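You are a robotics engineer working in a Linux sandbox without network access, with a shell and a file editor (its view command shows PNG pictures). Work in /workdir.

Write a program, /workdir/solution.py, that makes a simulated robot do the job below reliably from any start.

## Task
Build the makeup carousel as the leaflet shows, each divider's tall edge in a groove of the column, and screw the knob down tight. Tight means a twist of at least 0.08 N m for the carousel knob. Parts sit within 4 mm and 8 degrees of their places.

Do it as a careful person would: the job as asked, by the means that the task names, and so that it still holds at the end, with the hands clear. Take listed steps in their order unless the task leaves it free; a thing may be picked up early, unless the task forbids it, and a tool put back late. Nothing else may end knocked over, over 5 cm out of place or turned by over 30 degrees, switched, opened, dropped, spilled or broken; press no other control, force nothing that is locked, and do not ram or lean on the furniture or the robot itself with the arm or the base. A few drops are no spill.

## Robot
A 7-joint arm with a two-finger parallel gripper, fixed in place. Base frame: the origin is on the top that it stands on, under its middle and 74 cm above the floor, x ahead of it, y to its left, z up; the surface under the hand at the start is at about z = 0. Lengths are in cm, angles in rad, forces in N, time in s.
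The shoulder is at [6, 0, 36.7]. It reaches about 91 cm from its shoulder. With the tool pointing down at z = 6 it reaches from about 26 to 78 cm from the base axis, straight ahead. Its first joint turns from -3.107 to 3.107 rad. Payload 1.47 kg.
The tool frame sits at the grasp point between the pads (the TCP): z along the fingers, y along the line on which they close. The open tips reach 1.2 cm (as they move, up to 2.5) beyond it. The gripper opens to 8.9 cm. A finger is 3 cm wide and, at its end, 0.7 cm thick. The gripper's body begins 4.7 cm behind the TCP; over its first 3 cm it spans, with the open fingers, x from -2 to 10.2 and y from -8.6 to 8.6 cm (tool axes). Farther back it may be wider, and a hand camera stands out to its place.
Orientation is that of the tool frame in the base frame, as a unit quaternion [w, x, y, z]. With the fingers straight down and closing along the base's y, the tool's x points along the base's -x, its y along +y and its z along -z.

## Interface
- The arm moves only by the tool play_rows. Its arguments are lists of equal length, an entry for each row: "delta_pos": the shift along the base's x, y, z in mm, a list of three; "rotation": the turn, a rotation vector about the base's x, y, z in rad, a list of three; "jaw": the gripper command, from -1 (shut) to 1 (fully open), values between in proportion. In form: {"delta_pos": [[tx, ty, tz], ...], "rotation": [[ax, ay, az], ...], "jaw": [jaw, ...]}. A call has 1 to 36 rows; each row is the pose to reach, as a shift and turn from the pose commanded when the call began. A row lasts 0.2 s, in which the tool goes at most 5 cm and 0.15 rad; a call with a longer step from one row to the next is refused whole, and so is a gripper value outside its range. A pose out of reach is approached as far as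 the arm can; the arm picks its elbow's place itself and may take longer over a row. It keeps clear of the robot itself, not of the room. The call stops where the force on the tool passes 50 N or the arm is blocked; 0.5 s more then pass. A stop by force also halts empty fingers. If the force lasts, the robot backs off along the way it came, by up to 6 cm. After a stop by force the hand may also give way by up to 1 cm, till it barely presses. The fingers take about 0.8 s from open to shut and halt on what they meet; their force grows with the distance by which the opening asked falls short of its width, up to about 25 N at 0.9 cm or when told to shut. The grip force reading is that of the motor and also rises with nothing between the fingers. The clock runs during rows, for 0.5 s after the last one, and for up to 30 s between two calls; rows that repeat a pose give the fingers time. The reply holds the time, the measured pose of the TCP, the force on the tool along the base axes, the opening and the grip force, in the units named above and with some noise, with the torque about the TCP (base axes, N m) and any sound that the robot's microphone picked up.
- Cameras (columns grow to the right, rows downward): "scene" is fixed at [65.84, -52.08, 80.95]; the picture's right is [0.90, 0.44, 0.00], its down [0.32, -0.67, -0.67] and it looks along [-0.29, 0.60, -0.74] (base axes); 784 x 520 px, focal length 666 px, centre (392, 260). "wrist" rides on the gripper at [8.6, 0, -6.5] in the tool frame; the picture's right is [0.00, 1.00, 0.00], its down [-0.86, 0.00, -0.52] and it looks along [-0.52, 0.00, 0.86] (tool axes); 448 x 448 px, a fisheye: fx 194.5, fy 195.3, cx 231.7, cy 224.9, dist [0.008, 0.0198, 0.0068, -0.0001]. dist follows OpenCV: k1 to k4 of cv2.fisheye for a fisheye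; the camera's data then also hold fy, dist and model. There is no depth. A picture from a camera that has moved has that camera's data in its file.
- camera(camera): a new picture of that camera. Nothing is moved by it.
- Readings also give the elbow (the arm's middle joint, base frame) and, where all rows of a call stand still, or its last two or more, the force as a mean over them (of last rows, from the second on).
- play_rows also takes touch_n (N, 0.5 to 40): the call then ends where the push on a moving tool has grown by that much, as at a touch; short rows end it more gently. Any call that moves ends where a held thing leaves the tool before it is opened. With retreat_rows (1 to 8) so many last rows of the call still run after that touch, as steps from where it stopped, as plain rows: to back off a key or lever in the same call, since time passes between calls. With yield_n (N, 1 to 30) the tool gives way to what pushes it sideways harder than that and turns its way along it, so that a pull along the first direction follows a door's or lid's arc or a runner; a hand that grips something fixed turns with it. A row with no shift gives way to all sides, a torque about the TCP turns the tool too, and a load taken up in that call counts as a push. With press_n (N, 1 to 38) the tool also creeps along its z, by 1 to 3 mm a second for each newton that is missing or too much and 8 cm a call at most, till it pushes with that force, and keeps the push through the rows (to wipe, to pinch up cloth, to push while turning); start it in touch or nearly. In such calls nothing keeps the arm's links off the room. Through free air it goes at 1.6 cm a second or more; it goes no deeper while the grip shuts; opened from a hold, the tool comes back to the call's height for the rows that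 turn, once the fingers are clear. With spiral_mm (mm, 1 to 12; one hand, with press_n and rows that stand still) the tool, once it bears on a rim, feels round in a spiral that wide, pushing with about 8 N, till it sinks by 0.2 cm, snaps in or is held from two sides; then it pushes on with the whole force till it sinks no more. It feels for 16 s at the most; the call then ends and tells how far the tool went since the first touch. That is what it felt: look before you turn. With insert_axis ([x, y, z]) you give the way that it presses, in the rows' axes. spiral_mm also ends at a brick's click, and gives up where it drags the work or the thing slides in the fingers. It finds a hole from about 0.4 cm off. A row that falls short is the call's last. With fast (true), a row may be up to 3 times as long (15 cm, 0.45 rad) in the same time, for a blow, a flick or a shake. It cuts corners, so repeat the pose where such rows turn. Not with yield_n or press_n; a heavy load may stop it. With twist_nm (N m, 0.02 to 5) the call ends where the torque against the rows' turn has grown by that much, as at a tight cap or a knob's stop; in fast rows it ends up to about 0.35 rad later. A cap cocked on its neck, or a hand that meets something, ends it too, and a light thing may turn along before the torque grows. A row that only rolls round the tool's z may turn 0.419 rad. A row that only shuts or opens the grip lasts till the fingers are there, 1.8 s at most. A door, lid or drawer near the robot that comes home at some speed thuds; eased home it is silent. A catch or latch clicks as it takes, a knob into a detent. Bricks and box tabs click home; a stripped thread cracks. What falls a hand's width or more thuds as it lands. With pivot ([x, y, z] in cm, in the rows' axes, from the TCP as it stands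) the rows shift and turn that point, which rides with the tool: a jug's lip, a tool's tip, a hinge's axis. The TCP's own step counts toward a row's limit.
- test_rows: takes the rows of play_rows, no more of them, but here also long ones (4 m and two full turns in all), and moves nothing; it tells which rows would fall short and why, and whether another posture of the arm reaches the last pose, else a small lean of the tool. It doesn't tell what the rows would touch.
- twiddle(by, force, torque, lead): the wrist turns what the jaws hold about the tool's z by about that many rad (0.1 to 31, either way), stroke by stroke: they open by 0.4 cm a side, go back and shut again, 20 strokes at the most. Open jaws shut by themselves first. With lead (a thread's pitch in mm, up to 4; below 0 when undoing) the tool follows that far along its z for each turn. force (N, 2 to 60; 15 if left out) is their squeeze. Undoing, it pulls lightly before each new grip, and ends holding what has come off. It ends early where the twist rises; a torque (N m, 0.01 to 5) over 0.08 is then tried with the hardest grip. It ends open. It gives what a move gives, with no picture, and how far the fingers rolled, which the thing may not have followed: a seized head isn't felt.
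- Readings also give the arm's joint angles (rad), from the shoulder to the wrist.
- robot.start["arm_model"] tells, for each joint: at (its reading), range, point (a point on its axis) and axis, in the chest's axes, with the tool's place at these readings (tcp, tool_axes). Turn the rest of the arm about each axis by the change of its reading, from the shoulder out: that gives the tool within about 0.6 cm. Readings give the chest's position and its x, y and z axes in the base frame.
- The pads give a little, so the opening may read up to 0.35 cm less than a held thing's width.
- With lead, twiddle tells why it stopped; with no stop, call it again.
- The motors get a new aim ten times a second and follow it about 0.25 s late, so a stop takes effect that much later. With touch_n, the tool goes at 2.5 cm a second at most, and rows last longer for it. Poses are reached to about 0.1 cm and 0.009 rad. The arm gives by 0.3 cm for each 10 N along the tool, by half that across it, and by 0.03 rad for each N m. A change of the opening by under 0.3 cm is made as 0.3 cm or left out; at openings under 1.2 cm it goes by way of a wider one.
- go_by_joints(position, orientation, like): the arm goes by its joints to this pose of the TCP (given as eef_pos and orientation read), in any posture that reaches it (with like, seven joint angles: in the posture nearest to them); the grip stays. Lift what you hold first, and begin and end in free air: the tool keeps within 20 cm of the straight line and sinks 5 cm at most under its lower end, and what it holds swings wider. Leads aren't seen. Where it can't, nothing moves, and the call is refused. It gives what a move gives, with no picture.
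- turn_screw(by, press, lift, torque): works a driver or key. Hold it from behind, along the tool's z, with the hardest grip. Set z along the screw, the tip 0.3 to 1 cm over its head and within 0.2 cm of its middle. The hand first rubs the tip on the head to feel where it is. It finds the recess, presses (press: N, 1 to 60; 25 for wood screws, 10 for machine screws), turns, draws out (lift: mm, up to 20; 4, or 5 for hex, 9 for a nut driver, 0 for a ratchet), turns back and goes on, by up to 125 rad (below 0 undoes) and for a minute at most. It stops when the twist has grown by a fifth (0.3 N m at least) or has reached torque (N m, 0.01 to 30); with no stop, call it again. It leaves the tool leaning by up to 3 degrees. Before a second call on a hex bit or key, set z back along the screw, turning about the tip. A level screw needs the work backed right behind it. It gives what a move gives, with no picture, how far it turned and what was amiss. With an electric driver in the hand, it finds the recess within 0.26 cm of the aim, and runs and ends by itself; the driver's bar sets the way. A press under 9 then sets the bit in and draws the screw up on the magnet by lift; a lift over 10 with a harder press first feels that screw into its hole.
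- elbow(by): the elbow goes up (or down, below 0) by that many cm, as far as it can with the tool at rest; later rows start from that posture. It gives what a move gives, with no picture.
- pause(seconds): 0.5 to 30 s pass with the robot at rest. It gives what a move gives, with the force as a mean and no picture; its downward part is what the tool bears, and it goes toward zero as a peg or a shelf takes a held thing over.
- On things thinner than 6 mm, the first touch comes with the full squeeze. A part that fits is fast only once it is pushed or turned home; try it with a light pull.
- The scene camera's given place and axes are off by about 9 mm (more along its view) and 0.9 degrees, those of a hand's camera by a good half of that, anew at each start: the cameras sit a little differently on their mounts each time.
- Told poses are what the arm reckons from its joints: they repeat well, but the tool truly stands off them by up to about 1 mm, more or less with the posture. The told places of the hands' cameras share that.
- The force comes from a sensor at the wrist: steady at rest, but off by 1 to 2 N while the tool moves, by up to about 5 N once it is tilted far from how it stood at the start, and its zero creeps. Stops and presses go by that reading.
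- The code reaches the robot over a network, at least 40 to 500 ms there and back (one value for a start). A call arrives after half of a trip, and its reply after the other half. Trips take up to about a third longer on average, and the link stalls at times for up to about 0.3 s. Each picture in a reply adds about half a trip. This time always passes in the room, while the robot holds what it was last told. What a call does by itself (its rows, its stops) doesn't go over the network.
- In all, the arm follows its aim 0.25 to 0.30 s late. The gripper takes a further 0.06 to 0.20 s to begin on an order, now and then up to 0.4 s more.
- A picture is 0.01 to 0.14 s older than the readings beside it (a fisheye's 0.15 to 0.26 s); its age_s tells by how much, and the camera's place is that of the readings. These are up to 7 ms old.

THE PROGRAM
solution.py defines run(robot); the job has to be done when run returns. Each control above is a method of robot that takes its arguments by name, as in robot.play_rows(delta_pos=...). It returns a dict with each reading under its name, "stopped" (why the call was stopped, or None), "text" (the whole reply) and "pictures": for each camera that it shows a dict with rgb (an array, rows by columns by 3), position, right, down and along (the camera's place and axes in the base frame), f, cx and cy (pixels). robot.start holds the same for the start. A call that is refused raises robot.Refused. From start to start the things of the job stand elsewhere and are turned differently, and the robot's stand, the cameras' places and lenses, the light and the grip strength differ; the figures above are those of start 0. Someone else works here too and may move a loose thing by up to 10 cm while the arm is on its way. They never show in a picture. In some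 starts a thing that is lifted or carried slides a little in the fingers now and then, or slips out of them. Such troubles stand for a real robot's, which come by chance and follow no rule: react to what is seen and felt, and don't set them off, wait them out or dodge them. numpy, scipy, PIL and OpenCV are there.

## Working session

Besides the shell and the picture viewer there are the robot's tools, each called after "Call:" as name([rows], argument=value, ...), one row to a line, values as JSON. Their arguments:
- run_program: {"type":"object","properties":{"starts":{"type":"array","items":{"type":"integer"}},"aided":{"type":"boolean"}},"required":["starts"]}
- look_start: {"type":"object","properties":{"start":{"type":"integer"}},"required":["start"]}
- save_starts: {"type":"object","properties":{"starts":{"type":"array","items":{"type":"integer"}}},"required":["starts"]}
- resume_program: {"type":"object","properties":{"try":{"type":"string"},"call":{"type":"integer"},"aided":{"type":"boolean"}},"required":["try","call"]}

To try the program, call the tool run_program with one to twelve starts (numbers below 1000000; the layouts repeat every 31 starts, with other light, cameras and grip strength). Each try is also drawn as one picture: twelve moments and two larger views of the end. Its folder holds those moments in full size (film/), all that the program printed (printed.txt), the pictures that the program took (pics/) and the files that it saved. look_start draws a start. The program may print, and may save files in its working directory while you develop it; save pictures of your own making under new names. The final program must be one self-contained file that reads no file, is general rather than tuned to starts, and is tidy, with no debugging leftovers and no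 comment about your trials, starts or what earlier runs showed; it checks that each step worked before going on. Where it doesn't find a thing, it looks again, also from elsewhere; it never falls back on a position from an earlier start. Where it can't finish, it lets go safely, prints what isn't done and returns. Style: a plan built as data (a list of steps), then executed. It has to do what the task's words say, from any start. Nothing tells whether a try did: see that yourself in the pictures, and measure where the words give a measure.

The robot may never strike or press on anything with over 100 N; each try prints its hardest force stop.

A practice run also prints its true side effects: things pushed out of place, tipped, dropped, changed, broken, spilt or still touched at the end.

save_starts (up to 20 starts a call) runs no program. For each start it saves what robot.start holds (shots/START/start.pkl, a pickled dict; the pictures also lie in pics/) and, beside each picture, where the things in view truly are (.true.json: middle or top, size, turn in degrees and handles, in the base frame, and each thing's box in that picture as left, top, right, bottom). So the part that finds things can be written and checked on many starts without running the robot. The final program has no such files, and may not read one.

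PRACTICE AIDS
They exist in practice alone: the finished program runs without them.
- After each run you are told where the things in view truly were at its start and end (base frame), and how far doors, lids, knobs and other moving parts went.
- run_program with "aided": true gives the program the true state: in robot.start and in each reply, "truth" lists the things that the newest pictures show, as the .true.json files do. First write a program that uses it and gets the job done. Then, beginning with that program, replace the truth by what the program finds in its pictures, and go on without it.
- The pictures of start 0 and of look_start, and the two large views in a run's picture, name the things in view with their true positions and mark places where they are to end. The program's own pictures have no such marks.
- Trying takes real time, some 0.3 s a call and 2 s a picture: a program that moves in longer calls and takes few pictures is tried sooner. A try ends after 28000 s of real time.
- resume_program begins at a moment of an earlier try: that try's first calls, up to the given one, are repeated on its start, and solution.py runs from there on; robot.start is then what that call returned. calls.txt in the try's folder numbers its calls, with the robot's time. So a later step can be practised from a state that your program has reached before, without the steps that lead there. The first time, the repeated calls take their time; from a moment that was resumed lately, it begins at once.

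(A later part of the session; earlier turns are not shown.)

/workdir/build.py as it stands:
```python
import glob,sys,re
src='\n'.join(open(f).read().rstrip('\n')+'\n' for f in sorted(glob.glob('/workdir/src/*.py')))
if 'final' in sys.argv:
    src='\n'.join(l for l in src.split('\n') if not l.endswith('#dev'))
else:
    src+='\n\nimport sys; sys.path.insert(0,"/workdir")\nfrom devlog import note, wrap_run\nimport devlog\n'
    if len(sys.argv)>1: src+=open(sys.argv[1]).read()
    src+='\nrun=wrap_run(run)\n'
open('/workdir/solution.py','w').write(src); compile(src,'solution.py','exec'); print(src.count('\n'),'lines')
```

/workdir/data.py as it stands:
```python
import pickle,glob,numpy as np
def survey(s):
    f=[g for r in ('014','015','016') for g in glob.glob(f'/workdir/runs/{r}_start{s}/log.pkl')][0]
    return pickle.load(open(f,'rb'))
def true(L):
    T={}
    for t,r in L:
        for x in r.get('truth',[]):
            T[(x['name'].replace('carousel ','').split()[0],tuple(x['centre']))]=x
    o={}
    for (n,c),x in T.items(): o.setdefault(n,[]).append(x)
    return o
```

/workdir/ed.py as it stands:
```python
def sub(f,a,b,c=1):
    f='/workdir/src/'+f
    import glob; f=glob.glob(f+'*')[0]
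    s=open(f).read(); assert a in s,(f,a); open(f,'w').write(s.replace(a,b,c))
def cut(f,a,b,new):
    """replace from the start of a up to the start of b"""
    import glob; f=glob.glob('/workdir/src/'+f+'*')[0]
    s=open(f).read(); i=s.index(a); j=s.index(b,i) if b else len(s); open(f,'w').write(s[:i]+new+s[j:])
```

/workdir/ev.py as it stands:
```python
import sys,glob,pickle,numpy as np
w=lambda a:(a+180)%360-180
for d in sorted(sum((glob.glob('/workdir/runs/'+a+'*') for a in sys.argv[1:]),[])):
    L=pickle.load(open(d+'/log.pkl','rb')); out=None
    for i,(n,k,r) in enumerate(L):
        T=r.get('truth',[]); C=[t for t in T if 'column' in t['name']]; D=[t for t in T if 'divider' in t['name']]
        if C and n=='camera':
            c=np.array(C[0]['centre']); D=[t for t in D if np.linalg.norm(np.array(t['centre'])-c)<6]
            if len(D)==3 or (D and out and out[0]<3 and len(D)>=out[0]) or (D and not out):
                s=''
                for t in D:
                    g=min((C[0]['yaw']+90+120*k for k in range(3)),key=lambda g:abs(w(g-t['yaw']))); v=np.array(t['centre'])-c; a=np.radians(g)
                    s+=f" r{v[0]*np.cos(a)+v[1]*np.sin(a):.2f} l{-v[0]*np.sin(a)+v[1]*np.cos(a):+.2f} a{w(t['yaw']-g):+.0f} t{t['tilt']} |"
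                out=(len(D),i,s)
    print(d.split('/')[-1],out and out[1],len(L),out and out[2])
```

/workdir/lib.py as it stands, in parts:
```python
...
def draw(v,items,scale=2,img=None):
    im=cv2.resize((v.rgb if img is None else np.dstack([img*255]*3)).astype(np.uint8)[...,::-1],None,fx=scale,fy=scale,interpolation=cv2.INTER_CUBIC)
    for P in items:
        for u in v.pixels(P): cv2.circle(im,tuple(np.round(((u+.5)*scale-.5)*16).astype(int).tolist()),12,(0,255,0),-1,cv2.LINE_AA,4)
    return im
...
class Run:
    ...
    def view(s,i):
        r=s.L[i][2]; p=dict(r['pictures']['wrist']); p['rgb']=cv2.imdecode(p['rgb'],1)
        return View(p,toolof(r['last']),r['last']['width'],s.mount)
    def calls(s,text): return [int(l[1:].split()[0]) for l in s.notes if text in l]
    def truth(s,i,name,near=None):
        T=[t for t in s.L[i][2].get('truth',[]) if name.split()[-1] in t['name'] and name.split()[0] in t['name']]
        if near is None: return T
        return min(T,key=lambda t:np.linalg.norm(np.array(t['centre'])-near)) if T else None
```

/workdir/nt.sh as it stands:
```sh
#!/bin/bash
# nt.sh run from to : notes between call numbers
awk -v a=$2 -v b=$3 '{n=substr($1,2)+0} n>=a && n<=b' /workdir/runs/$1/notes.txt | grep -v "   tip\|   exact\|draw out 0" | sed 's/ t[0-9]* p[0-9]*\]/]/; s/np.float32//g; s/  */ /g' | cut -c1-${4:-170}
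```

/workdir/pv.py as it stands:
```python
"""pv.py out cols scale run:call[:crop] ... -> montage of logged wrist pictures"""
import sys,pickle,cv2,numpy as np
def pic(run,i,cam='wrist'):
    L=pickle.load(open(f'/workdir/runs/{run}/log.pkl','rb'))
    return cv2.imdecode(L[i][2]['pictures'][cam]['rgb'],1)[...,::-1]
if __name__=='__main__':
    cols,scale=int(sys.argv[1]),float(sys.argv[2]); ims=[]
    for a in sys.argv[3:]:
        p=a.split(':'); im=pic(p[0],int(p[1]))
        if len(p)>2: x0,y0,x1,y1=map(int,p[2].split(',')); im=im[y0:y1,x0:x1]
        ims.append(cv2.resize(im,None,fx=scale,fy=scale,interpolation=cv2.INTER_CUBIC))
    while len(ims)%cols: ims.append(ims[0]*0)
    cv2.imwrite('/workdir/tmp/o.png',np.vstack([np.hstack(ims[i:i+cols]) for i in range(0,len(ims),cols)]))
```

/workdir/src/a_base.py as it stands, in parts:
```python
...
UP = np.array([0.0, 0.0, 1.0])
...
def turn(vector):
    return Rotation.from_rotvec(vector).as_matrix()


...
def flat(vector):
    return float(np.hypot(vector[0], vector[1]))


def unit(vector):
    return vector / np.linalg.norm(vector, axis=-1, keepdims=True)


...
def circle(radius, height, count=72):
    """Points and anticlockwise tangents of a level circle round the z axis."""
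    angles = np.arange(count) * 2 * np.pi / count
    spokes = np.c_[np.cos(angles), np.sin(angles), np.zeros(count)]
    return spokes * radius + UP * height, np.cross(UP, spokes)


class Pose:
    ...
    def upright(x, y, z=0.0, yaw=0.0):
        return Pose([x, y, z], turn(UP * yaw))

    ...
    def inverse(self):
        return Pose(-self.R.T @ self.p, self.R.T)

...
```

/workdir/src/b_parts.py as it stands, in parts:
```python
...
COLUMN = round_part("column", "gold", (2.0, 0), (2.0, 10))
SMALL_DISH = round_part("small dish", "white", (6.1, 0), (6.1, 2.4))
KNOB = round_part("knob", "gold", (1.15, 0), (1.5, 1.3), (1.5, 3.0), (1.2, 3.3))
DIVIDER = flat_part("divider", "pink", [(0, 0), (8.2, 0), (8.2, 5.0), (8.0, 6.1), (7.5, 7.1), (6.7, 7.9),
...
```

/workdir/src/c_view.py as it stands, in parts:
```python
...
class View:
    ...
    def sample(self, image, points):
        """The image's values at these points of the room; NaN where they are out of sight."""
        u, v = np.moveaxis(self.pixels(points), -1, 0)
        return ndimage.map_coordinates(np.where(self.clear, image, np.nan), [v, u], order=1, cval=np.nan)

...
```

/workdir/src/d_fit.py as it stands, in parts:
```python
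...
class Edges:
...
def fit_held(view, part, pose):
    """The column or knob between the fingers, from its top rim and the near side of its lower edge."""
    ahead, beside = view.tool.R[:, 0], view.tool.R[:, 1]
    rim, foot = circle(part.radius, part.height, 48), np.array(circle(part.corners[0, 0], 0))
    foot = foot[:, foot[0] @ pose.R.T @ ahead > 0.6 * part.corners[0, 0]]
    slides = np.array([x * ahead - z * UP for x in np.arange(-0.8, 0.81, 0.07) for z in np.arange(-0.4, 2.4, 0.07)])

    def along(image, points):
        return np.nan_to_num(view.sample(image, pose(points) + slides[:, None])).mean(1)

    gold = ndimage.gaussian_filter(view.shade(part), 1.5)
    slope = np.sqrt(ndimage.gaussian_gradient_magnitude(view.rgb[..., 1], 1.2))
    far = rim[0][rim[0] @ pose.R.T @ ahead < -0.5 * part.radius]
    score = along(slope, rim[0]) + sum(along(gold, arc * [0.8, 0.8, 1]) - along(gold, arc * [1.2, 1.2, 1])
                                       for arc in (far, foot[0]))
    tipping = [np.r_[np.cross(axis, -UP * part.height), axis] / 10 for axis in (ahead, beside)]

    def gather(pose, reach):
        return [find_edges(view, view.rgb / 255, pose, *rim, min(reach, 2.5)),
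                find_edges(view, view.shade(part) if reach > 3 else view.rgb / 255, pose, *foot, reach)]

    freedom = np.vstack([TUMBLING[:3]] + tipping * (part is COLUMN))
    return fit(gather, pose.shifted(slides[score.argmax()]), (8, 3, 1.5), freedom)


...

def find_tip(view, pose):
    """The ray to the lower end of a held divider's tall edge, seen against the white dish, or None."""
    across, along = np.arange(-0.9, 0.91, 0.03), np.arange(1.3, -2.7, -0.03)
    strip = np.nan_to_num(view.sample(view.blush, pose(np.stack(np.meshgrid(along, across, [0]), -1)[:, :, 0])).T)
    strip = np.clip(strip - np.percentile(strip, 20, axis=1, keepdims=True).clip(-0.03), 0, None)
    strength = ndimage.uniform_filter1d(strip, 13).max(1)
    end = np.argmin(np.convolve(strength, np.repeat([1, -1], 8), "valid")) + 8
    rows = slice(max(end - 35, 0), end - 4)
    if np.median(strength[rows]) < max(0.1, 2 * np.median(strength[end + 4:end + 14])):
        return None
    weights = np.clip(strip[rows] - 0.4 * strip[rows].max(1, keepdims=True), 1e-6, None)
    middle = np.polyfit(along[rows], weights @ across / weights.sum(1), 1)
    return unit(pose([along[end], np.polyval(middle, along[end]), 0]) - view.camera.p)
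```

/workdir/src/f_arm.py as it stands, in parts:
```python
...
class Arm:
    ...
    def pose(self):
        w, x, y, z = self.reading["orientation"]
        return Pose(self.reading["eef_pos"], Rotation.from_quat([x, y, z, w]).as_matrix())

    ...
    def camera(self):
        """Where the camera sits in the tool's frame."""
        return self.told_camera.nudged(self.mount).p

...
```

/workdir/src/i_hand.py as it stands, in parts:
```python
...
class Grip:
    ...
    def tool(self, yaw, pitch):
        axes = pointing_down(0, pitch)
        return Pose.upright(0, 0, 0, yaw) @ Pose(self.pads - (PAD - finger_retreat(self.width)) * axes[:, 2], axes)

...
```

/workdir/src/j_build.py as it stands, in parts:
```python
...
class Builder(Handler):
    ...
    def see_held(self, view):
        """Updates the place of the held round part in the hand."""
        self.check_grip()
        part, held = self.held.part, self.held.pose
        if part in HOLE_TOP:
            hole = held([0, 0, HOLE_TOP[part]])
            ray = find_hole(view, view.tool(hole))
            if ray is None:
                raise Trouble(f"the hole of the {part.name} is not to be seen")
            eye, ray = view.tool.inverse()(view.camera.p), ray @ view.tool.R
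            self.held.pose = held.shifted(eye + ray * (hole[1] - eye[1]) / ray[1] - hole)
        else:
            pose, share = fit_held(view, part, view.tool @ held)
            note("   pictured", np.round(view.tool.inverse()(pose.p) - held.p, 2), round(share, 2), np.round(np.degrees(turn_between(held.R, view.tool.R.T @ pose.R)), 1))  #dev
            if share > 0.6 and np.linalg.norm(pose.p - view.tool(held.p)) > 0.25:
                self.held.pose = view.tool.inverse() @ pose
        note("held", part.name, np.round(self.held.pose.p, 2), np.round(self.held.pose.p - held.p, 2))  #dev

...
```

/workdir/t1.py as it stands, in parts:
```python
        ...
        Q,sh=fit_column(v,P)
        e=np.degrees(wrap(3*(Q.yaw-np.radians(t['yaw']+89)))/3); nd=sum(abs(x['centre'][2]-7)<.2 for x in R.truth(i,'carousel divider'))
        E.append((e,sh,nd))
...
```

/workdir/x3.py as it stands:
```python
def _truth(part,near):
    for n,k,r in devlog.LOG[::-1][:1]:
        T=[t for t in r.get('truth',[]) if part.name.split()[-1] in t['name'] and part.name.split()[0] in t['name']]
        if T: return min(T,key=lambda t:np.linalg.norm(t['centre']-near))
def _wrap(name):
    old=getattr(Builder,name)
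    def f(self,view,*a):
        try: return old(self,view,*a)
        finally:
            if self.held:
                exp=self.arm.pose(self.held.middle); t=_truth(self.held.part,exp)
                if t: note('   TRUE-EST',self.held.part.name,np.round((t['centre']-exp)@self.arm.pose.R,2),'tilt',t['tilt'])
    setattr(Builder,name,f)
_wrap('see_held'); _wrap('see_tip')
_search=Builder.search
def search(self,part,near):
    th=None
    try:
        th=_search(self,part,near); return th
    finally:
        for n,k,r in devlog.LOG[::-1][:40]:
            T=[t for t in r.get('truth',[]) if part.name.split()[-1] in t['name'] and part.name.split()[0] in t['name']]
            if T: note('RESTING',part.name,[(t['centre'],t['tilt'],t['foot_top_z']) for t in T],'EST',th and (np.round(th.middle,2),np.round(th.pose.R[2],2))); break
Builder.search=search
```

```bash
cd /workdir && ./nt.sh 033_start83 195 300 200 | grep -v "carousel l\|column \[" | head -40; echo ...; ./nt.sh 033_start83 330 572 200 | grep -v "caught\|carousel s" | head -70
```

```text
[195] seat 2.22
[202] confirm divider [ 0.22 0. -0.08] 0.82
[202] STEP put the third divider in a groove
[202] grasp divider 1.09 (-3.6, 0, 7.0) 0.47 True False twist 1.36
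[206] examine divider [0.08 0.08 0. ] 0.84
[210] hover [-0.02 -0.2 0. ] 0.85
[212] gripped 0.39 [ 0.01 -0.02 -0.03]
[220] tip [ 0.99 0.01 -2.5 ]
[220] TRUE-EST divider [ 1.93 0.01 -1.86] tilt 0
[223] entry True 0 9.74 True
[227] TRUE-EST divider [ 1.92 -0.03 -1.85] tilt 0
[227] TROUBLE the divider's corner is not to be seen
[228] STEP put the third divider in a groove
[235] TRUE-EST divider [ 1.91 -0.03 -1.76] tilt 0
[235] TROUBLE the divider's corner is not to be seen
[236] STEP put the third divider in a groove
[243] tip [ 0.21 -0.04 -2.5 ]
[243] TRUE-EST divider [ 3.24 0.03 -3.97] tilt 0
[247] entry True 0 7.95 False
[251] TRUE-EST divider [ 3.23 0.05 -3.96] tilt 0
[251] TROUBLE the divider's corner is not to be seen
[252] STEP put the third divider in a groove
[252] grasp divider -0.14 (-3.6, 0, 7.0) 0.0 True False twist 0.7
[261] put down leaning [ 0.14 -0.69 -5.01] twist 0.7
[264] grasp divider -0.64 (-3.6, 0, 7.0) 0.16 True False twist 0.7
[268] examine divider [1.1 0.3 0. ] 0.94
[272] hover [-0.03 0.08 0. ] 0.59
[274] gripped 0.39 [-0.03 -0.03 -0.03]
[282] tip [ 0.04 0. -0. ]
[282] TRUE-EST divider [0.05 0.01 0.01] tilt 0
[285] entry False 0 10.46 False
[286] down 5.68
[287] pushed 0.83
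[288] seat 2.21
[295] confirm divider [-0. -0. -0.12] 0.81
[295] STEP put the small dish over the rod
[295] grasp small dish 2.78 (0, 5.95, 1.7) 0.0 True False twist 0.81
[299] examine small dish [0.15 0.19 0. ] 0.81
...
[330] confirm small dish [0.1 0.08 0.05] 0.61
[330] STEP set the knob on the rod
[330] grasp knob 2.88 (0, 0, 2.3) 0.0 True False twist 0.07
[334] examine knob [-0.06 -0.1 0. ] 0.86
[338] hover [-0.01 0.02 0. ] 0.7
[340] gripped 2.92 [ 0.04 0.01 -0.01]
[344] pictured [-0.01 -0.03 0.02] 0.93 [ 0. -0. 0.]
[344] held knob [-0.04 0. 3.64] [0. 0. 0.]
[344] TRUE-EST knob [-0.03 0.03 0.01] tilt 0
[347] pictured [-1.31 -0.04 4.85] 0.69 [ 0. -0. 0.]
[347] held knob [-1.35 -0.04 8.49] [-1.31 -0.04 4.85]
[347] TRUE-EST knob [ 1.21 0.09 -4.84] tilt 0
[353] entry [0. 0. 0.] 12.93
[365] entry [0.18 0. 0. ] 13.01
[371] entry [0.09 0.16 0. ] 12.97
[381] entry [-0.09 0.16 0. ] 12.95
[391] entry [-0.18 0. 0. ] 13.01
[401] entry [-0.09 -0.16 0. ] 12.97
[406] pictured [ 0.6 0. -0.79] 0.75 [ 0. -0. 0.]
[406] held knob [-0.75 -0.03 7.7 ] [ 0.6 0. -0.79]
[406] TRUE-EST knob [ 0.65 -0.03 -4.06] tilt 0
[413] entry [ 0.09 -0.16 0. ] 12.94
[422] entry [0.36 0. 0. ] 12.89
[428] entry [0.29 0.21 0. ] 12.95
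[436] entry [0.11 0.34 0. ] 12.98
[444] entry [-0.11 0.34 0. ] 13.01
[457] entry [-0.29 0.21 0. ] 12.95
[462] pictured [ 1.28 0.06 -1.5 ] 0.61 [ 0. 0. -0.]
[462] held knob [0.53 0.03 6.2 ] [ 1.28 0.06 -1.5 ]
[462] TRUE-EST knob [-0.65 -0.03 -2.54] tilt 0
[468] entry [-0.36 0. 0. ] 12.98
[480] entry [-0.29 -0.21 0. ] 12.99
[493] entry [-0.11 -0.34 0. ] 12.94
[506] entry [ 0.11 -0.34 0. ] 13.06
[512] entry [ 0.29 -0.21 0. ] 13.05
[515] TROUBLE the knob does not go onto the rod
[516] STEP set the knob on the rod
[516] spot [ 32.1 -14.8 6.2] 13.0 0.0
[519] put down [ 32.05 -15.26 -1.46] [-0.004 -0.001 1. ]
[522] grasp knob 2.7 (0, 0, 2.3) 0.0 True False twist -2.2
[526] examine knob [ 0.12 0.6 -0. ] 0.73
[530] hover [0.07 0.01 0. ] 0.9
[532] gripped 2.96 [0.01 0. 0.08]
[537] pictured [ 0.08 -0.02 -0.04] 0.95 [ 0. -0. -0.]
[537] held knob [ 0.02 -0. 3.73] [0. 0. 0.]
[537] TRUE-EST knob [ 0.05 0. -0.03] tilt 0
[540] pictured [-0.11 -0.03 0.06] 0.94 [ 0. -0. -0.]
[540] held knob [ 0.02 -0. 3.73] [0. 0. 0.]
[540] TRUE-EST knob [-0. 0.02 -0.11] tilt 0
[546] entry [0. 0. 0.] 14.05
[550] seat 13.77 [-0.5 -0.5 4.8]
[557] confirm knob [ 0. 0. -0.11] 0.84
[557] STEP screw the knob down tight
[564] << twiddle fingers rolled: 19.024 | strokes: 7
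[565] << twiddle fingers rolled: 15.708 | strokes: 6
[566] << twiddle fingers rolled: 2.321 | strokes: 3 | stopped: the twist at the wrist rose to the torque asked for
[572] confirm knob [ 0. 0. -0.28] 0.84
```

```bash
cd /workdir && python pv.py 4 2.0 033_start83:220:152,130,312,330 033_start83:227:152,130,312,330 033_start83:344:152,130,312,330 033_start83:347:152,130,312,330; grep -h pictured runs/03*/notes.txt | sed 's/.*pictured//' | awk '{print}' | python -c "
import sys,re,numpy as np
R=[[float(x) for x in re.findall(r'-?\d+\.?\d*(?:e-?\d+)?',l)] for l in sys.stdin]
for r in R:
    if np.linalg.norm(r[:3])>.25 or r[3]<.8: print(r)
print(len(R))"
```

```text
[0.06, 0.08, 1.09, 0.9, -0.5, -2.0, 0.0]
[-0.05, 0.03, 0.58, 0.95, 0.0, 0.0, -0.0]
[0.05, 0.03, 0.38, 0.95, 0.2, 0.5, -0.0]
[-0.17, 0.02, 0.22, 1.0, -0.0, 0.0, -0.0]
[-0.15, -0.01, 0.35, 0.98, -0.1, 3.5, -0.0]
[-0.04, -0.02, 0.3, 0.78, -0.0, -0.0, -0.0]
[-0.16, 0.0, 0.25, 0.98, 0.0, 0.0, -0.0]
[-0.07, 0.02, 1.21, 0.98, 0.0, -0.0, 0.0]
[-0.2, 0.01, 0.17, 0.93, -0.0, 0.0, 0.0]
[-0.18, 0.01, 0.21, 0.98, 0.0, 0.0, 0.0]
[-0.13, 0.02, 0.23, 0.98, -0.0, -0.0, -0.0]
[0.09, -0.03, 0.32, 0.95, 0.0, 0.0, -0.0]
[-0.23, 0.03, 0.2, 0.98, 0.0, 0.0, -0.0]
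[-1.31, -0.04, 4.85, 0.69, 0.0, -0.0, 0.0]
[0.6, 0.0, -0.79, 0.75, 0.0, -0.0, 0.0]
[1.28, 0.06, -1.5, 0.61, 0.0, 0.0, -0.0]
98
```

View /workdir/tmp/o.png

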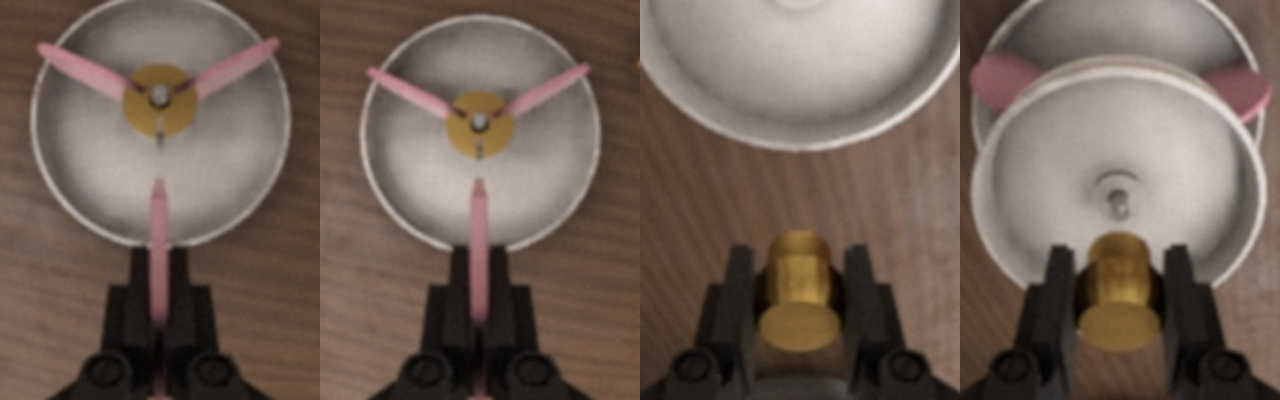

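```bash
cd /workdir && cat > t.tmp.py <<'E'
import lib
from lib import *
R=Run('033_start83'); v=R.view(347); P=v.tool@Pose([-0.04,0,3.64],np.diag([1,-1,-1.]))
of=lib.fit
def f(g,pose,reaches,fr):
    print('start',v.tool.inverse()(pose.p).round(2))
    for r in reaches:
        E=g(pose,r); pose,s=of(g,pose,(r,),fr); print(r,[len(e.points) for e in E],v.tool.inverse()(pose.p).round(2),s)
    return pose,s
lib.fit=f
fit_held(v,KNOB,P)
im=np.hstack([draw(v,[P(circle(1.2,3.3)[0]),P(circle(1.15,0)[0])],4,img=i)[880:1280,800:1100] for i in (None,v.shades['gold'])]); cv2.imwrite('tmp/o.png',im)
E
python t.tmp.py
```

```text
start [ 0.63 -0.01  5.83]
8 [35, 0] [ 0.08 -0.01  6.52] 0.2564102564102564
3 [36, 11] [-1.23 -0.05  8.28] 0.6666666666666666
1.5 [31, 12] [-1.39 -0.04  8.54] 0.723404255319149
```

View /workdir/tmp/o.png

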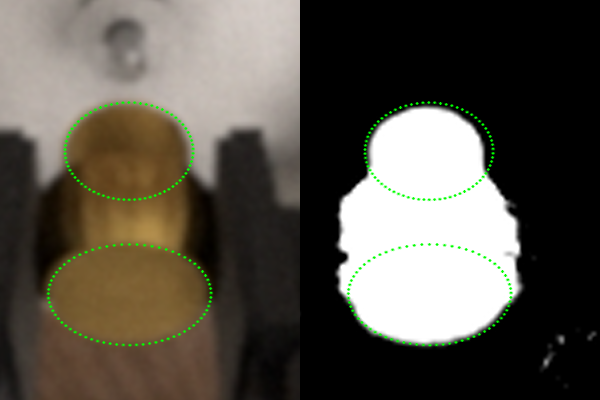

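```bash
cd /workdir && python - <<'E'
from ed import *
sub('d_','''    score = along(slope, rim[0]) + sum(along(gold, arc * [0.8, 0.8, 1]) - along(gold, arc * [1.2, 1.2, 1])
                                       for arc in (far, foot[0]))
''','''    score = along(slope, rim[0])
    score = 1.5 * score / score.max() + sum(along(gold, arc * [0.75, 0.75, 1]) - along(gold, arc * [1.2, 1.2, 1])
                                            for arc in (far, foot[0]))
''')
E
cat > t3.py <<'E'
from lib import *
import glob,os,re
from multiprocessing import Pool
def one(d):
    out=[]
    try: R=Run(os.path.basename(d))
    except Exception: return out
    for name,part in (('column',COLUMN),('knob',KNOB)):
        first=None
        for l in R.notes:
            if 'gripped' in l: first=None
            if '] held '+name not in l: continue
            i=int(l[1:].split()[0]); n=[float(x) for x in re.findall(r'-?\d+\.\d*(?:e-?\d+)?',l.split(name)[1])]
            if first is None: first=np.array(n[:3])-n[3:6]
            try: v=R.view(i)
            except Exception: continue
            P=Pose(v.tool(first)); T=R.truth(i,name,P.p)
            if T is None or T['tilt']>6: continue
            true=np.array(T['centre'])-part.middle*[0,0,1]
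            p,s=fit_held(v,part,P); A=turn(UP*v.tool.yaw)
            out.append((R.name,i,name,(p(part.middle)-T['centre'])@A,(true-P.p)@A,s))
    return out
with Pool(4) as p: O=sum(p.map(one,sorted(glob.glob('runs/02[2-5]_*')+glob.glob('runs/03*'))),[])
for name in ('column','knob'):
    E=np.array([o[3] for o in O if o[2]==name]); print(name,len(E),np.median(E,0).round(2),E.std(0).round(2),'slid',sum(np.linalg.norm(o[4])>.4 for o in O if o[2]==name))
for o in O:
    if flat(o[3])>.22 or abs(o[3][2])>.6 or o[5]<.75: print(*o[:3],o[3].round(2),o[4].round(1),round(o[5],2))
E
python t3.py
```

```text
column 106 [ 0.03 -0.   -0.09] [0.12 0.04 0.15] slid 5
knob 85 [-0.05 -0.01 -0.17] [0.09 0.06 0.11] slid 3
022_start22 266 knob [-0.22 -0.05 -0.35] [ 0.1  0.1 -0. ] 0.98
022_start30 94 column [-0.27 -0.03 -0.48] [ 0.2  0.  -0.1] 0.94
022_start30 97 column [-0.48  0.05 -0.6 ] [ 0.3  0.  -0.2] 0.93
022_start30 112 column [-0.48 -0.02 -0.64] [ 0.3  0.  -0.1] 0.95
022_start30 115 column [-0.59  0.   -0.74] [ 0.3  0.  -0.1] 0.88
030_start15 91 column [-0.46 -0.07 -0.4 ] [ 0.3  0.1 -0.1] 0.93
031_start20 326 knob [-0.24 -0.05 -0.19] [0.1 0.  0.1] 0.98
032_start24 115 column [-0.25  0.01 -0.15] [ 0.1 -0.  -0. ] 1.0
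032_start26 259 knob [-0.27  0.06 -0.25] [ 0.1 -0.1  0. ] 0.98
033_start70 257 knob [-0.25 -0.01 -0.35] [ 0.1  0.  -0.2] 0.98
```

```bash
cd /workdir && sed -i 's/KNOB = round_part("knob", "gold", (1.15, 0)/KNOB = round_part("knob", "gold", (1.05, 0)/' src/b_parts.py && python t3.py | grep knob; grep -h "] entry \[" runs/03[0-2]*/notes.txt | sed 's/.*entry//' | awk '{printf "%s;", $0}' | sed 's/  */ /g' | tr ';' '\n' | awk '{k=$1 $2 $3; c[k]++} END{for(i in c) print i,c[i]}'
```

```text
knob 85 [ 0.31 -0.    0.14] [0.1  0.06 0.15] slid 3
022_start0 304 knob [ 0.25 -0.05 -0.03] [0.1 0.  0. ] 1.0
022_start22 263 knob [ 0.25 -0.07  0.04] [ 0.   0.1 -0. ] 0.92
022_start28 285 knob [0.57 0.02 0.25] [-0.1  0.1 -0. ] 0.64
022_start28 288 knob [ 0.31 -0.04  0.05] [-0.1  0.1 -0. ] 0.93
022_start30 409 knob [0.49 0.09 0.19] [-0.1 -0.   0. ] 0.98
022_start30 412 knob [0.44 0.04 0.16] [-0.  0.  0.] 0.98
022_start6 280 knob [ 0.22  0.02 -0.21] [-0. -0. -0.] 1.0
022_start9 274 knob [ 0.3  0.  -0.1] [-0.1  0.  -0. ] 0.93
022_start9 277 knob [ 0.35 -0.03 -0.14] [-0.1  0.   0. ] 1.0
022_start9 338 knob [ 0.29  0.03 -0.06] [-0.1 -0.1  0. ] 0.95
022_start9 411 knob [ 0.31 -0.06 -0.08] [-0.1  0.   0. ] 0.89
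022_start9 470 knob [ 0.29 -0.02 -0.08] [-0. -0.  0.] 0.89
022_start9 473 knob [ 0.38 -0.   -0.15] [-0.2 -0.   0.1] 0.96
022_start9 534 knob [ 0.3  -0.   -0.06] [-0.   0.   0.1] 0.93
022_start9 601 knob [ 0.43 -0.03 -0.04] [-0.1  0.   0.1] 0.93
024_start3 275 knob [0.36 0.14 0.28] [-0.1 -0.1 -0. ] 0.91
024_start3 278 knob [0.24 0.11 0.26] [ 0.  -0.1 -0. ] 1.0
024_start9 291 knob [0.28 0.   0.05] [-0. -0. -0.] 0.97
024_start9 294 knob [ 0.3  -0.02  0.03] [-0. -0. -0.] 0.98
025_start1 268 knob [ 0.33 -0.12  0.3 ] [-0.  0. -0.] 0.96
025_start1 271 knob [ 0.35 -0.15  0.28] [-0.1  0.1 -0. ] 0.98
025_start10 274 knob [ 0.4  -0.09  0.35] [-0.   0.  -0.1] 0.88
025_start10 277 knob [ 0.31 -0.12  0.24] [-0.1  0.1 -0.1] 0.8
025_start29 281 knob [0.48 0.07 0.28] [-0. -0. -0.] 0.92
025_start29 284 knob [0.34 0.05 0.22] [ 0.1 -0.   0. ] 0.98
025_start30 321 knob [0.31 0.07 0.24] [ 0.1 -0.   0. ] 0.96
025_start30 324 knob [0.32 0.1  0.17] [ 0. -0.  0.] 1.0
025_start7 256 knob [ 0.44 -0.    0.4 ] [-0. -0.  0.] 0.98
025_start7 259 knob [ 0.36 -0.03  0.38] [-0. -0.  0.] 0.98
030_start12 261 knob [ 0.31 -0.05  0.26] [-0.  0.  0.] 0.98
030_start12 264 knob [ 0.29 -0.05  0.28] [-0.  0. -0.] 0.98
030_start13 299 knob [0.4  0.04 0.32] [ 0. -0.  0.] 0.87
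030_start13 302 knob [0.37 0.08 0.31] [-0. -0. -0.] 0.89
030_start14 302 knob [ 0.37 -0.07  0.16] [ 0.   0.  -0.4] 0.85
030_start14 305 knob [0.4  0.02 0.23] [ 0.  -0.  -0.4] 0.98
030_start15 409 knob [ 0.33 -0.05  0.24] [ 0.1  0.  -0. ] 0.98
030_start15 412 knob [ 0.4  -0.01  0.24] [ 0. -0. -0.] 0.98
030_start21 441 knob [ 0.41 -0.01  0.24] [-0.   0.  -0.1] 0.98
030_start21 444 knob [0.3  0.02 0.09] [-0.1  0.   0. ] 1.0
030_start29 324 knob [ 0.43 -0.07  0.27] [ 0.  0. -0.] 0.92
030_start29 327 knob [ 0.38 -0.03  0.19] [0. 0. 0.] 0.98
030_start5 239 knob [ 0.45 -0.05  0.21] [-0.1  0.   0.1] 0.93
030_start5 242 knob [ 0.34 -0.04  0.3 ] [-0. -0. -0.] 0.98
030_start8 309 knob [0.27 0.13 0.18] [ 0.1 -0.1 -0. ] 0.9
031_start16 279 knob [0.42 0.01 0.14] [-0.1 -0.   0.1] 0.93
031_start16 282 knob [0.32 0.01 0.11] [-0.1 -0.  -0. ] 1.0
031_start18 269 knob [0.41 0.01 0.14] [-0.  0.  0.] 0.87
031_start18 272 knob [ 0.34 -0.02  0.12] [-0.  0.  0.] 0.98
031_start19 258 knob [ 0.26 -0.04  0.08] [-0.   0.   0.1] 0.96
031_start52 261 knob [0.38 0.03 0.29] [0. 0. 0.] 0.98
031_start52 264 knob [0.33 0.02 0.27] [-0.  0. -0.] 0.98
031_start60 255 knob [ 0.36 -0.02  0.17] [-0.1  0.  -0.1] 0.92
031_start60 258 knob [0.28 0.08 0.13] [-0.  -0.1 -0. ] 0.98
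032_start23 271 knob [0.23 0.01 0.12] [-0. -0.  0.] 0.92
032_start23 274 knob [ 0.22 -0.05  0.06] [-0.1  0.   0. ] 1.0
032_start24 291 knob [0.3  0.02 0.2 ] [ 0. -0.  0.] 0.94
032_start24 294 knob [ 0.22 -0.04  0.18] [0.  0.1 0. ] 0.98
032_start25 252 knob [ 0.4  -0.09  0.25] [-0.   0.1  0. ] 0.92
032_start25 255 knob [ 0.29 -0.01  0.23] [-0. -0. -0.] 0.98
032_start26 256 knob [ 0.24 -0.01  0.26] [ 0.1  0.  -0. ] 1.0
032_start27 317 knob [ 0.36 -0.01  0.2 ] [-0.  0.  0.] 0.89
032_start27 320 knob [ 0.38 -0.02  0.13] [-0.1  0.   0. ] 0.98
033_start70 254 knob [0.39 0.1  0.19] [ 0.1 -0.1 -0.2] 0.91
033_start83 344 knob [0.37 0.05 0.26] [-0. -0. -0.] 0.96
033_start83 347 knob [0.25 0.08 0.08] [-0.1 -0.  -0. ] 0.94
033_start83 537 knob [0.44 0.03 0.36] [ 0.1 -0.   0. ] 0.95
[-0.180.0. 1
[-0.09-0.160. 1
[0.090.160. 4
[0.180.0. 5
[0.0.0.] 86
[-0.090.160. 1
```

```bash
cd /workdir && sed -i 's/KNOB = round_part("knob", "gold", (1.05, 0)/KNOB = round_part("knob", "gold", (1.14, 0)/' src/b_parts.py && python - <<'E'
from ed import *
sub('j_',"if share > 0.6 and np.linalg.norm(pose.p - view.tool(held.p)) > 0.25:","if share > 0.7 and 0.3 < np.linalg.norm(pose.p - view.tool(held.p)) < 2.8:")
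E
cat > t2.py <<'E'
from lib import *
import glob,os,lib
from multiprocessing import Pool
def one(d):
    out=[]
    try: R=Run(os.path.basename(d))
    except Exception as e: return out
    for i in R.calls('TRUE-EST divider'):
        v=R.view(i); T=R.truth(i,'carousel divider',v.tool.p)
        if T['tilt']>3: continue
        yaw=v.tool.yaw+np.pi
        P=Pose.upright(*T['centre'],yaw)@Pose([-4.1,0,-4.8])
        nom=Pose.upright(*v.tool([0,0,1.4]),yaw)@Pose([-3.6,0,-7.0])
        b=v.blush.copy(); row=[]
        for k in KS:
            v.blush=b-k*np.log(cv2.GaussianBlur(v.rgb[...,1],(0,0),.7)+4)
            ray=lib.find_tip(v,nom)
            if ray is None: row.append([9,9,0]); continue
            c=v.camera.p+ray*(P.p[2]-v.camera.p[2])/ray[2]; row.append((c-P.p)@P.R)
        out.append((R.name,i,np.array(row),((nom.p-v.camera.p)@nom.R)[0]))
    return out
KS=(0,.25,.5,1)
src=open('src/d_fit.py').read(); src=src[src.index('def find_tip'):].replace('.clip(-0.03)','')
exec(src,lib.__dict__)
with Pool(4) as p: O=sum(p.map(one,sorted(glob.glob('runs/02[3-5]_*')+glob.glob('runs/03*'))),[])
E=np.array([o[2] for o in O]); ok=(abs(E[:,:,0])<.25)&(abs(E[:,:,1])<.15)
print(len(E),ok.sum(0)); print([ (np.median(E[ok[:,k],k,:2],0).round(3),E[ok[:,k],k,:2].std(0).round(3)) for k in range(len(KS))])
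for o,k in zip(O,ok):
    if not k.all(): print(o[0],o[1],round(o[3],1),o[2][:,0].round(2),o[2][:,1].round(2))
E
python t2.py | head -40
```

```text
163 [153 158 148 141]
[(array([ 0.019, -0.015]), array([0.065, 0.048])), (array([ 0.001, -0.015]), array([0.063, 0.048])), (array([-0.001, -0.013]), array([0.064, 0.049])), (array([-0.003, -0.01 ]), array([0.064, 0.053]))]
024_start21 154 3.6 [-1.31 -1.31  0.05  0.05] [ 0.12  0.11 -0.13 -0.13]
024_start21 162 3.7 [-1.32  0.04  0.    0.  ] [ 0.18 -0.14 -0.15 -0.15]
024_start21 177 3.6 [0.05 0.05 0.05 0.05] [-0.16 -0.17 -0.17 -0.17]
024_start21 185 3.6 [ 0.05  0.02 -0.02 -0.02] [-0.18 -0.19 -0.19 -0.2 ]
024_start21 285 3.6 [-2.4   0.01  0.01  0.01] [ 0.12 -0.03 -0.03 -0.02]
025_start30 144 5.2 [0.08 0.05 0.05 1.13] [-0.02 -0.02 -0.02  0.01]
025_start5 118 5.2 [-0.02 -0.02 -0.02  1.15] [-0.    0.    0.    0.01]
025_start7 127 5.8 [0.04 0.01 9.   0.92] [ 0.    0.    9.   -0.01]
025_start7 194 5.8 [0.04 0.07 0.1  9.  ] [-0.03 -0.03 -0.03  9.  ]
025_start8 156 5.1 [-0.03 -0.03 -0.03  9.  ] [0.02 0.02 0.02 9.  ]
030_start12 124 4.6 [0.19 0.19 1.01 1.01] [-0.06 -0.07 -0.1  -0.09]
030_start14 125 5.6 [-0.02 -0.02  9.    1.02] [0.09 0.08 9.   0.05]
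030_start15 168 5.0 [0.07 0.07 0.04 1.03] [0.04 0.04 0.03 0.15]
030_start15 340 6.7 [0.02 0.05 0.08 0.11] [0.01 0.01 0.05 0.25]
030_start29 254 8.0 [-0.03 -0.06 -0.94 -0.94] [0.   0.03 0.33 0.13]
031_start16 137 5.5 [0.04 0.02 1.08 1.11] [0.05 0.04 0.09 0.09]
031_start17 134 5.2 [0.08 0.08 0.05 1.36] [0.02 0.01 0.01 0.04]
031_start18 122 5.1 [-0.04 -0.01  0.97  1.  ] [-0.04 -0.04  0.01  0.01]
031_start19 116 5.0 [0.05 0.05 9.   0.91] [-0.02 -0.02  9.   -0.02]
031_start20 137 4.4 [0.11 0.08 9.   1.66] [-0.03 -0.02  9.   -0.11]
031_start60 191 6.5 [0.1  0.04 9.   0.01] [0.07 0.06 9.   0.43]
032_start23 122 5.8 [0.18 0.13 9.   0.9 ] [-0.01  0.01  9.   -0.02]
032_start27 128 5.8 [0.05 0.02 9.   9.  ] [-0.01 -0.02  9.    9.  ]
032_start27 136 5.8 [0.06 0.06 0.09 9.  ] [0.02 0.02 0.03 9.  ]
032_start83 165 5.5 [-0.03 -0.06 -0.09  0.96] [-0.   -0.   -0.    0.02]
033_start83 220 0.7 [ 0.66  9.    9.   -0.09] [-0.04  9.    9.    0.  ]
033_start83 227 0.7 [ 0.62 -0.06 -0.09 -0.09] [0.02 0.03 0.03 0.03]
033_start83 235 0.7 [ 0.72 -0.03 -0.03 -0.03] [-0.02  0.01  0.01  0.  ]
033_start83 243 0.7 [-1.94 -0.03 -0.03 -0.03] [ 0.11 -0.04 -0.04 -0.04]
033_start83 251 0.7 [ 9.    9.    9.   -0.06] [ 9.    9.    9.   -0.03]
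```

```bash
cd /workdir && python - <<'E'
from ed import *
cut('d_','def find_tip(view, pose):',None,'''def find_tip(view, pose):
    """The ray to the lower end of a held divider's tall edge, seen against the white dish, or None."""
    across, along = np.linspace(-1.2, 1.2, 81), np.arange(1.3, -2.7, -0.03)
    stands_out = view.blush - 0.5 * np.log(cv2.GaussianBlur(view.rgb[..., 1], (0, 0), 0.7) + 4)
    strip = view.sample(stands_out, pose(np.stack(np.meshgrid(along, across, [0]), -1)[:, :, 0])).T
    strip = np.nan_to_num(strip - np.linspace(strip[:, :10].mean(1), strip[:, -10:].mean(1), 81).T)[:, 15:-15]
    strength = ndimage.uniform_filter1d(strip, 13).max(1)
    falls = np.convolve(strength, np.repeat([-1, 1], 6) / 6, "same")
    for gone in range(16, len(along) - 14):
        if strength[gone:gone + 12].max() < 0.12 < np.median(strength[gone - 16:gone]):
            end = gone - 10 + falls[gone - 10:gone + 1].argmax()
            rows = slice(max(end - 35, 0), end - 4)
            weights = np.clip(strip[rows] - 0.4 * strip[rows].max(1, keepdims=True), 1e-6, None)
            middle = np.polyfit(along[rows], weights @ across[15:-15] / weights.sum(1), 1)
            return unit(pose([along[end], np.polyval(middle, along[end]), 0]) - view.camera.p)
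    return None
''')
s=open('t2.py').read()
s=s.replace("            v.blush=b-k*np.log(cv2.GaussianBlur(v.rgb[...,1],(0,0),.7)+4)\n","            exec(src.replace('0.5 * np.log',f'{k[0]} * np.log').replace('0.12 <',f'{k[1]} <'),lib.__dict__)\n").replace("KS=(0,.25,.5,1)","KS=((.25,.07),(.25,.1),(.5,.1),(.5,.14),(.5,.18))")
open('t2.py','w').write(s)
E
python t2.py | head -30
```

```text
163 [161 161 156 157 158]
[(array([-0.004, -0.015]), array([0.063, 0.049])), (array([-0.004, -0.015]), array([0.063, 0.049])), (array([-0.006, -0.013]), array([0.064, 0.047])), (array([-0.004, -0.013]), array([0.065, 0.049])), (array([ 0.001, -0.013]), array([0.072, 0.048]))]
024_start21 154 3.6 [0.01 0.01 9.   0.05 0.05] [-0.14 -0.14  9.   -0.13 -0.13]
024_start21 162 3.7 [0. 0. 9. 0. 0.] [-0.14 -0.14  9.   -0.15 -0.15]
024_start21 177 3.6 [0.05 0.05 0.05 0.05 0.05] [-0.17 -0.17 -0.17 -0.17 -0.17]
024_start21 185 3.6 [-0.02 -0.02 -0.02 -0.02 -0.02] [-0.19 -0.19 -0.19 -0.19 -0.19]
030_start14 170 5.5 [-0.12 -0.12 -0.12  2.71  2.71] [-0.11 -0.11 -0.11 -0.48 -0.48]
030_start15 340 6.7 [0.05 0.05 0.08 0.8  0.08] [0.01 0.01 0.   0.08 0.  ]
030_start29 254 8.0 [-0.06 -0.06 -0.06 -0.    9.  ] [0.02 0.02 0.05 0.08 9.  ]
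031_start60 191 6.5 [0.01 0.01 0.61 9.   9.  ] [0.05 0.05 0.19 9.   9.  ]
032_start26 200 5.3 [-0.16 -0.16  2.4   2.4  -0.16] [0.04 0.04 0.04 0.04 0.04]
032_start27 183 5.9 [-0.05 -0.05  2.33 -0.02  0.02] [-0.03 -0.03  0.08 -0.03 -0.03]
```

```bash
cd /workdir && python - <<'E'
from ed import *
sub('d_',"view.blush - 0.5 * np.log","view.blush - 0.25 * np.log")
sub('d_',"< 0.12 <","< 0.085 <")
E
echo '{"step":1,"n":3,"finish":1,"off":[0.15,0.5,2],"tilt":0.03,"seed":1}' > tmp/job.json; python build.py x4.py
```

```text
1949 lines
```

Call:
run_program(starts=[0,12,21,25,26,29], aided=true)

```text
start 0: the program ran to its end; ended at 740 s after 293 calls; force stops 0; side effects: mc column was dropped, not set down; picture: runs/034_start0/film.png
truly, at the start (base frame, cm): carousel foot middle [45.3, 10.9, 7.1], turned -115.0 degrees; large carousel dish middle [17.2, 23.2, 1.4], turned 115.0 degrees; grooved column middle [39.9, 26.1, 5.0], turned 6.0 degrees; carousel divider middle [43.2, -11.0, 5.4], turned -126.0 degrees; carousel divider middle [47.3, -13.9, 5.4], turned -126.0 degrees; carousel divider middle [51.4, -16.8, 5.4], turned -126.0 degrees; small carousel dish middle [64.1, -7.4, 1.2], turned 73.0 degrees; carousel knob middle [26.9, 4.0, 1.7], turned -142.0 degrees; slotted block middle [47.3, -13.9, 1.1], turned -36.0 degrees
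truly, at the end (base frame, cm): carousel foot middle [45.3, 10.9, 7.1], turned -115.0 degrees; large carousel dish middle [45.3, 10.9, 3.2], turned 76.0 degrees; grooved column middle [45.3, 10.9, 7.2], turned -31.0 degrees; carousel divider middle [43.2, -11.0, 5.4], turned -126.0 degrees; carousel divider middle [47.3, -13.9, 5.4], turned -126.0 degrees; carousel divider middle [51.4, -16.8, 5.4], turned -126.0 degrees; small carousel dish middle [64.1, -7.4, 1.2], turned 73.0 degrees; carousel knob middle [26.9, 4.0, 1.7], turned -142.0 degrees; leaflet middle [66.7, 27.3, 13.3], turned -48.0 degrees; slotted block middle [47.3, -13.9, 1.1], turned -36.0 degrees
recovered 1 0
hold 2: the column was no longer where it had been
recovered 2 1
recovered 3 0
finished

start 12: the program ran to its end; ended at 764 s after 320 calls; force stops 0; side effects: mc column was dropped, not set down; picture: runs/034_start12/film.png
truly, at the start (base frame, cm): carousel foot middle [40.3, 2.4, 7.1], turned 140.0 degrees; large carousel dish middle [24.6, 24.4, 1.4], turned 164.0 degrees; grooved column middle [49.8, 10.6, 5.0], turned 7.0 degrees; carousel divider middle [42.5, -15.6, 5.4], turned -106.0 degrees; carousel divider middle [47.4, -17.0, 5.4], turned -106.0 degrees; carousel divider middle [52.2, -18.3, 5.4], turned -106.0 degrees; small carousel dish middle [58.4, -6.5, 1.2], turned -146.0 degrees; carousel knob middle [43.7, 18.6, 1.7], turned -107.0 degrees; slotted block middle [47.4, -17.0, 1.1], turned -16.0 degrees
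truly, at the end (base frame, cm): carousel foot middle [40.3, 2.4, 7.1], turned 140.0 degrees; large carousel dish middle [40.3, 2.3, 3.2], turned 57.0 degrees; grooved column middle [40.3, 2.3, 7.2], turned 172.0 degrees; carousel divider middle [42.5, -15.6, 5.4], turned -106.0 degrees; carousel divider middle [47.4, -17.0, 5.4], turned -106.0 degrees; carousel divider middle [52.2, -18.3, 5.4], turned -106.0 degrees; small carousel dish middle [58.4, -6.6, 1.2], turned -146.0 degrees; carousel knob middle [43.7, 18.6, 1.7], turned -107.0 degrees; slotted block middle [47.4, -17.0, 1.1], turned -16.0 degrees; leaflet middle [55.9, 28.6, 13.3], turned -44.0 degrees
recovered 1 0
recovered 2 0
recovered 3 0
finished

start 21: the program ran to its end; ended at 964 s after 362 calls; force stops 0; side effects: mc column was dropped, not set down; picture: runs/034_start21/film.png
truly, at the start (base frame, cm): carousel foot middle [52.6, -17.3, 7.1], turned 74.0 degrees; large carousel dish middle [28.3, -10.7, 1.4], turned 156.0 degrees; grooved column middle [43.0, 11.5, 5.0], turned -143.0 degrees; carousel divider middle [72.5, -7.9, 5.4], turned -111.0 degrees; carousel divider middle [77.2, -9.7, 5.4], turned -111.0 degrees; carousel divider middle [81.8, -11.5, 5.4], turned -111.0 degrees; small carousel dish middle [77.2, 6.2, 1.2], turned -62.0 degrees; carousel knob middle [57.9, 7.3, 1.7], turned -45.0 degrees; leaflet middle [49.7, 26.3, 13.3], turned 0.0 degrees
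truly, at the end (base frame, cm): carousel foot middle [52.6, -17.3, 7.1], turned 74.0 degrees; large carousel dish middle [52.6, -17.4, 3.2], turned 154.0 degrees; grooved column middle [52.6, -17.4, 7.2], turned -7.0 degrees; carousel divider middle [72.5, -7.9, 5.4], turned -111.0 degrees; carousel divider middle [77.2, -9.7, 5.4], turned -111.0 degrees; carousel divider middle [81.8, -11.5, 5.4], turned -111.0 degrees; small carousel dish middle [77.2, 6.2, 1.2], turned -62.0 degrees; carousel knob middle [60.2, 5.1, 1.7], turned -52.0 degrees; slotted block middle [77.2, -9.7, 1.1], turned -21.0 degrees; leaflet middle [49.7, 26.6, 13.3], turned 0.0 degrees
hold 1: it slipped out of the fingers
recovered 1 1
hold 2: the column was no longer where it had been
recovered 2 1
hold 3: it slipped out of the fingers
recovered 3 1
finished

start 25: the program ran to its end; ended at 772 s after 302 calls; force stops 0; side effects: mc column was dropped, not set down; picture: runs/034_start25/film.png
truly, at the start (base frame, cm): carousel foot middle [35.5, 34.1, 7.1], turned 39.0 degrees; large carousel dish middle [29.0, 7.5, 1.4], turned -168.0 degrees; grooved column middle [29.2, 51.5, 5.0], turned -140.0 degrees; carousel divider middle [54.2, 38.6, 5.4], turned -22.0 degrees; carousel divider middle [56.1, 43.2, 5.4], turned -22.0 degrees; carousel divider middle [57.9, 47.9, 5.4], turned -22.0 degrees; small carousel dish middle [44.9, 52.8, 1.2], turned 129.0 degrees; carousel knob middle [43.7, 21.7, 1.7], turned 77.0 degrees; leaflet middle [11.4, 55.1, 13.3], turned 45.0 degrees; slotted block middle [56.1, 43.2, 1.1], turned 68.0 degrees
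truly, at the end (base frame, cm): carousel foot middle [35.5, 34.1, 7.1], turned 39.0 degrees; large carousel dish middle [35.6, 34.0, 3.2], turned -172.0 degrees; grooved column middle [35.6, 34.1, 7.2], turned -117.0 degrees; carousel divider middle [54.2, 38.6, 5.4], turned -22.0 degrees; carousel divider middle [56.1, 43.2, 5.4], turned -22.0 degrees; carousel divider middle [57.9, 47.9, 5.4], turned -22.0 degrees; small carousel dish middle [44.9, 52.8, 1.2], turned 129.0 degrees; carousel knob middle [43.7, 21.7, 1.7], turned 77.0 degrees; slotted block middle [56.1, 43.2, 1.1], turned 68.0 degrees; leaflet middle [11.2, 55.2, 13.3], turned 45.0 degrees
recovered 1 0
recovered 2 0
recovered 3 0
finished

start 26: the program ran to its end; ended at 755 s after 304 calls; force stops 0; side effects: none; picture: runs/034_start26/film.png
truly, at the start (base frame, cm): carousel foot middle [50.6, -2.5, 7.1], turned 123.0 degrees; large carousel dish middle [30.9, 10.7, 1.4], turned 135.0 degrees; grooved column middle [57.1, 10.9, 5.0], turned 155.0 degrees; carousel divider middle [50.5, -24.9, 5.4], turned -109.0 degrees; carousel divider middle [55.3, -26.6, 5.4], turned -109.0 degrees; carousel divider middle [60.0, -28.2, 5.4], turned -109.0 degrees; small carousel dish middle [72.9, -18.3, 1.2], turned 93.0 degrees; carousel knob middle [40.2, -19.2, 1.7], turned 92.0 degrees; leaflet middle [74.2, 15.9, 13.3], turned -49.0 degrees
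truly, at the end (base frame, cm): carousel foot middle [50.6, -2.5, 7.1], turned 123.0 degrees; large carousel dish middle [50.6, -2.6, 3.2], turned 165.0 degrees; grooved column middle [50.7, -2.6, 7.2], turned 166.0 degrees; carousel divider middle [50.5, -24.9, 5.4], turned -109.0 degrees; carousel divider middle [55.3, -26.6, 5.4], turned -109.0 degrees; carousel divider middle [60.0, -28.2, 5.4], turned -109.0 degrees; small carousel dish middle [72.9, -18.3, 1.2], turned 93.0 degrees; carousel knob middle [40.2, -19.2, 1.7], turned 92.0 degrees; slotted block middle [55.3, -26.6, 1.1], turned -19.0 degrees; leaflet middle [74.2, 15.9, 13.3], turned -49.0 degrees
recovered 1 0
recovered 2 0
recovered 3 0
finished

start 29: the program ran to its end; ended at 587 s after 269 calls; force stops 0; side effects: mc column was dropped, not set down; picture: runs/034_start29/film.png
truly, at the start (base frame, cm): carousel foot middle [42.4, 25.3, 7.1], turned 132.0 degrees; large carousel dish middle [30.8, 0.5, 1.4], turned -163.0 degrees; grooved column middle [28.0, 32.0, 5.0], turned -32.0 degrees; carousel divider middle [62.2, 29.9, 5.4], turned -48.0 degrees; carousel divider middle [65.9, 33.2, 5.4], turned -48.0 degrees; carousel divider middle [69.6, 36.5, 5.4], turned -48.0 degrees; small carousel dish middle [54.8, 46.7, 1.2], turned 4.0 degrees; carousel knob middle [20.8, 26.4, 1.7], turned -115.0 degrees; leaflet middle [20.9, 47.7, 13.3], turned 49.0 degrees
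truly, at the end (base frame, cm): carousel foot middle [42.4, 25.3, 7.1], turned 132.0 degrees; large carousel dish middle [42.4, 25.3, 3.2], turned -121.0 degrees; grooved column middle [42.4, 25.3, 7.2], turned 169.0 degrees; carousel divider middle [62.2, 29.9, 5.4], turned -48.0 degrees; carousel divider middle [65.9, 33.2, 5.4], turned -48.0 degrees; carousel divider middle [69.6, 36.5, 5.4], turned -48.0 degrees; small carousel dish middle [54.8, 46.7, 1.2], turned 4.0 degrees; carousel knob middle [19.2, 27.1, 1.7], turned -117.0 degrees; slotted block middle [65.9, 33.2, 1.1], turned 42.0 degrees; leaflet middle [20.7, 47.9, 13.3], turned 49.0 degrees
recovered 1 0
recovered 2 0
recovered 3 0
finished
```

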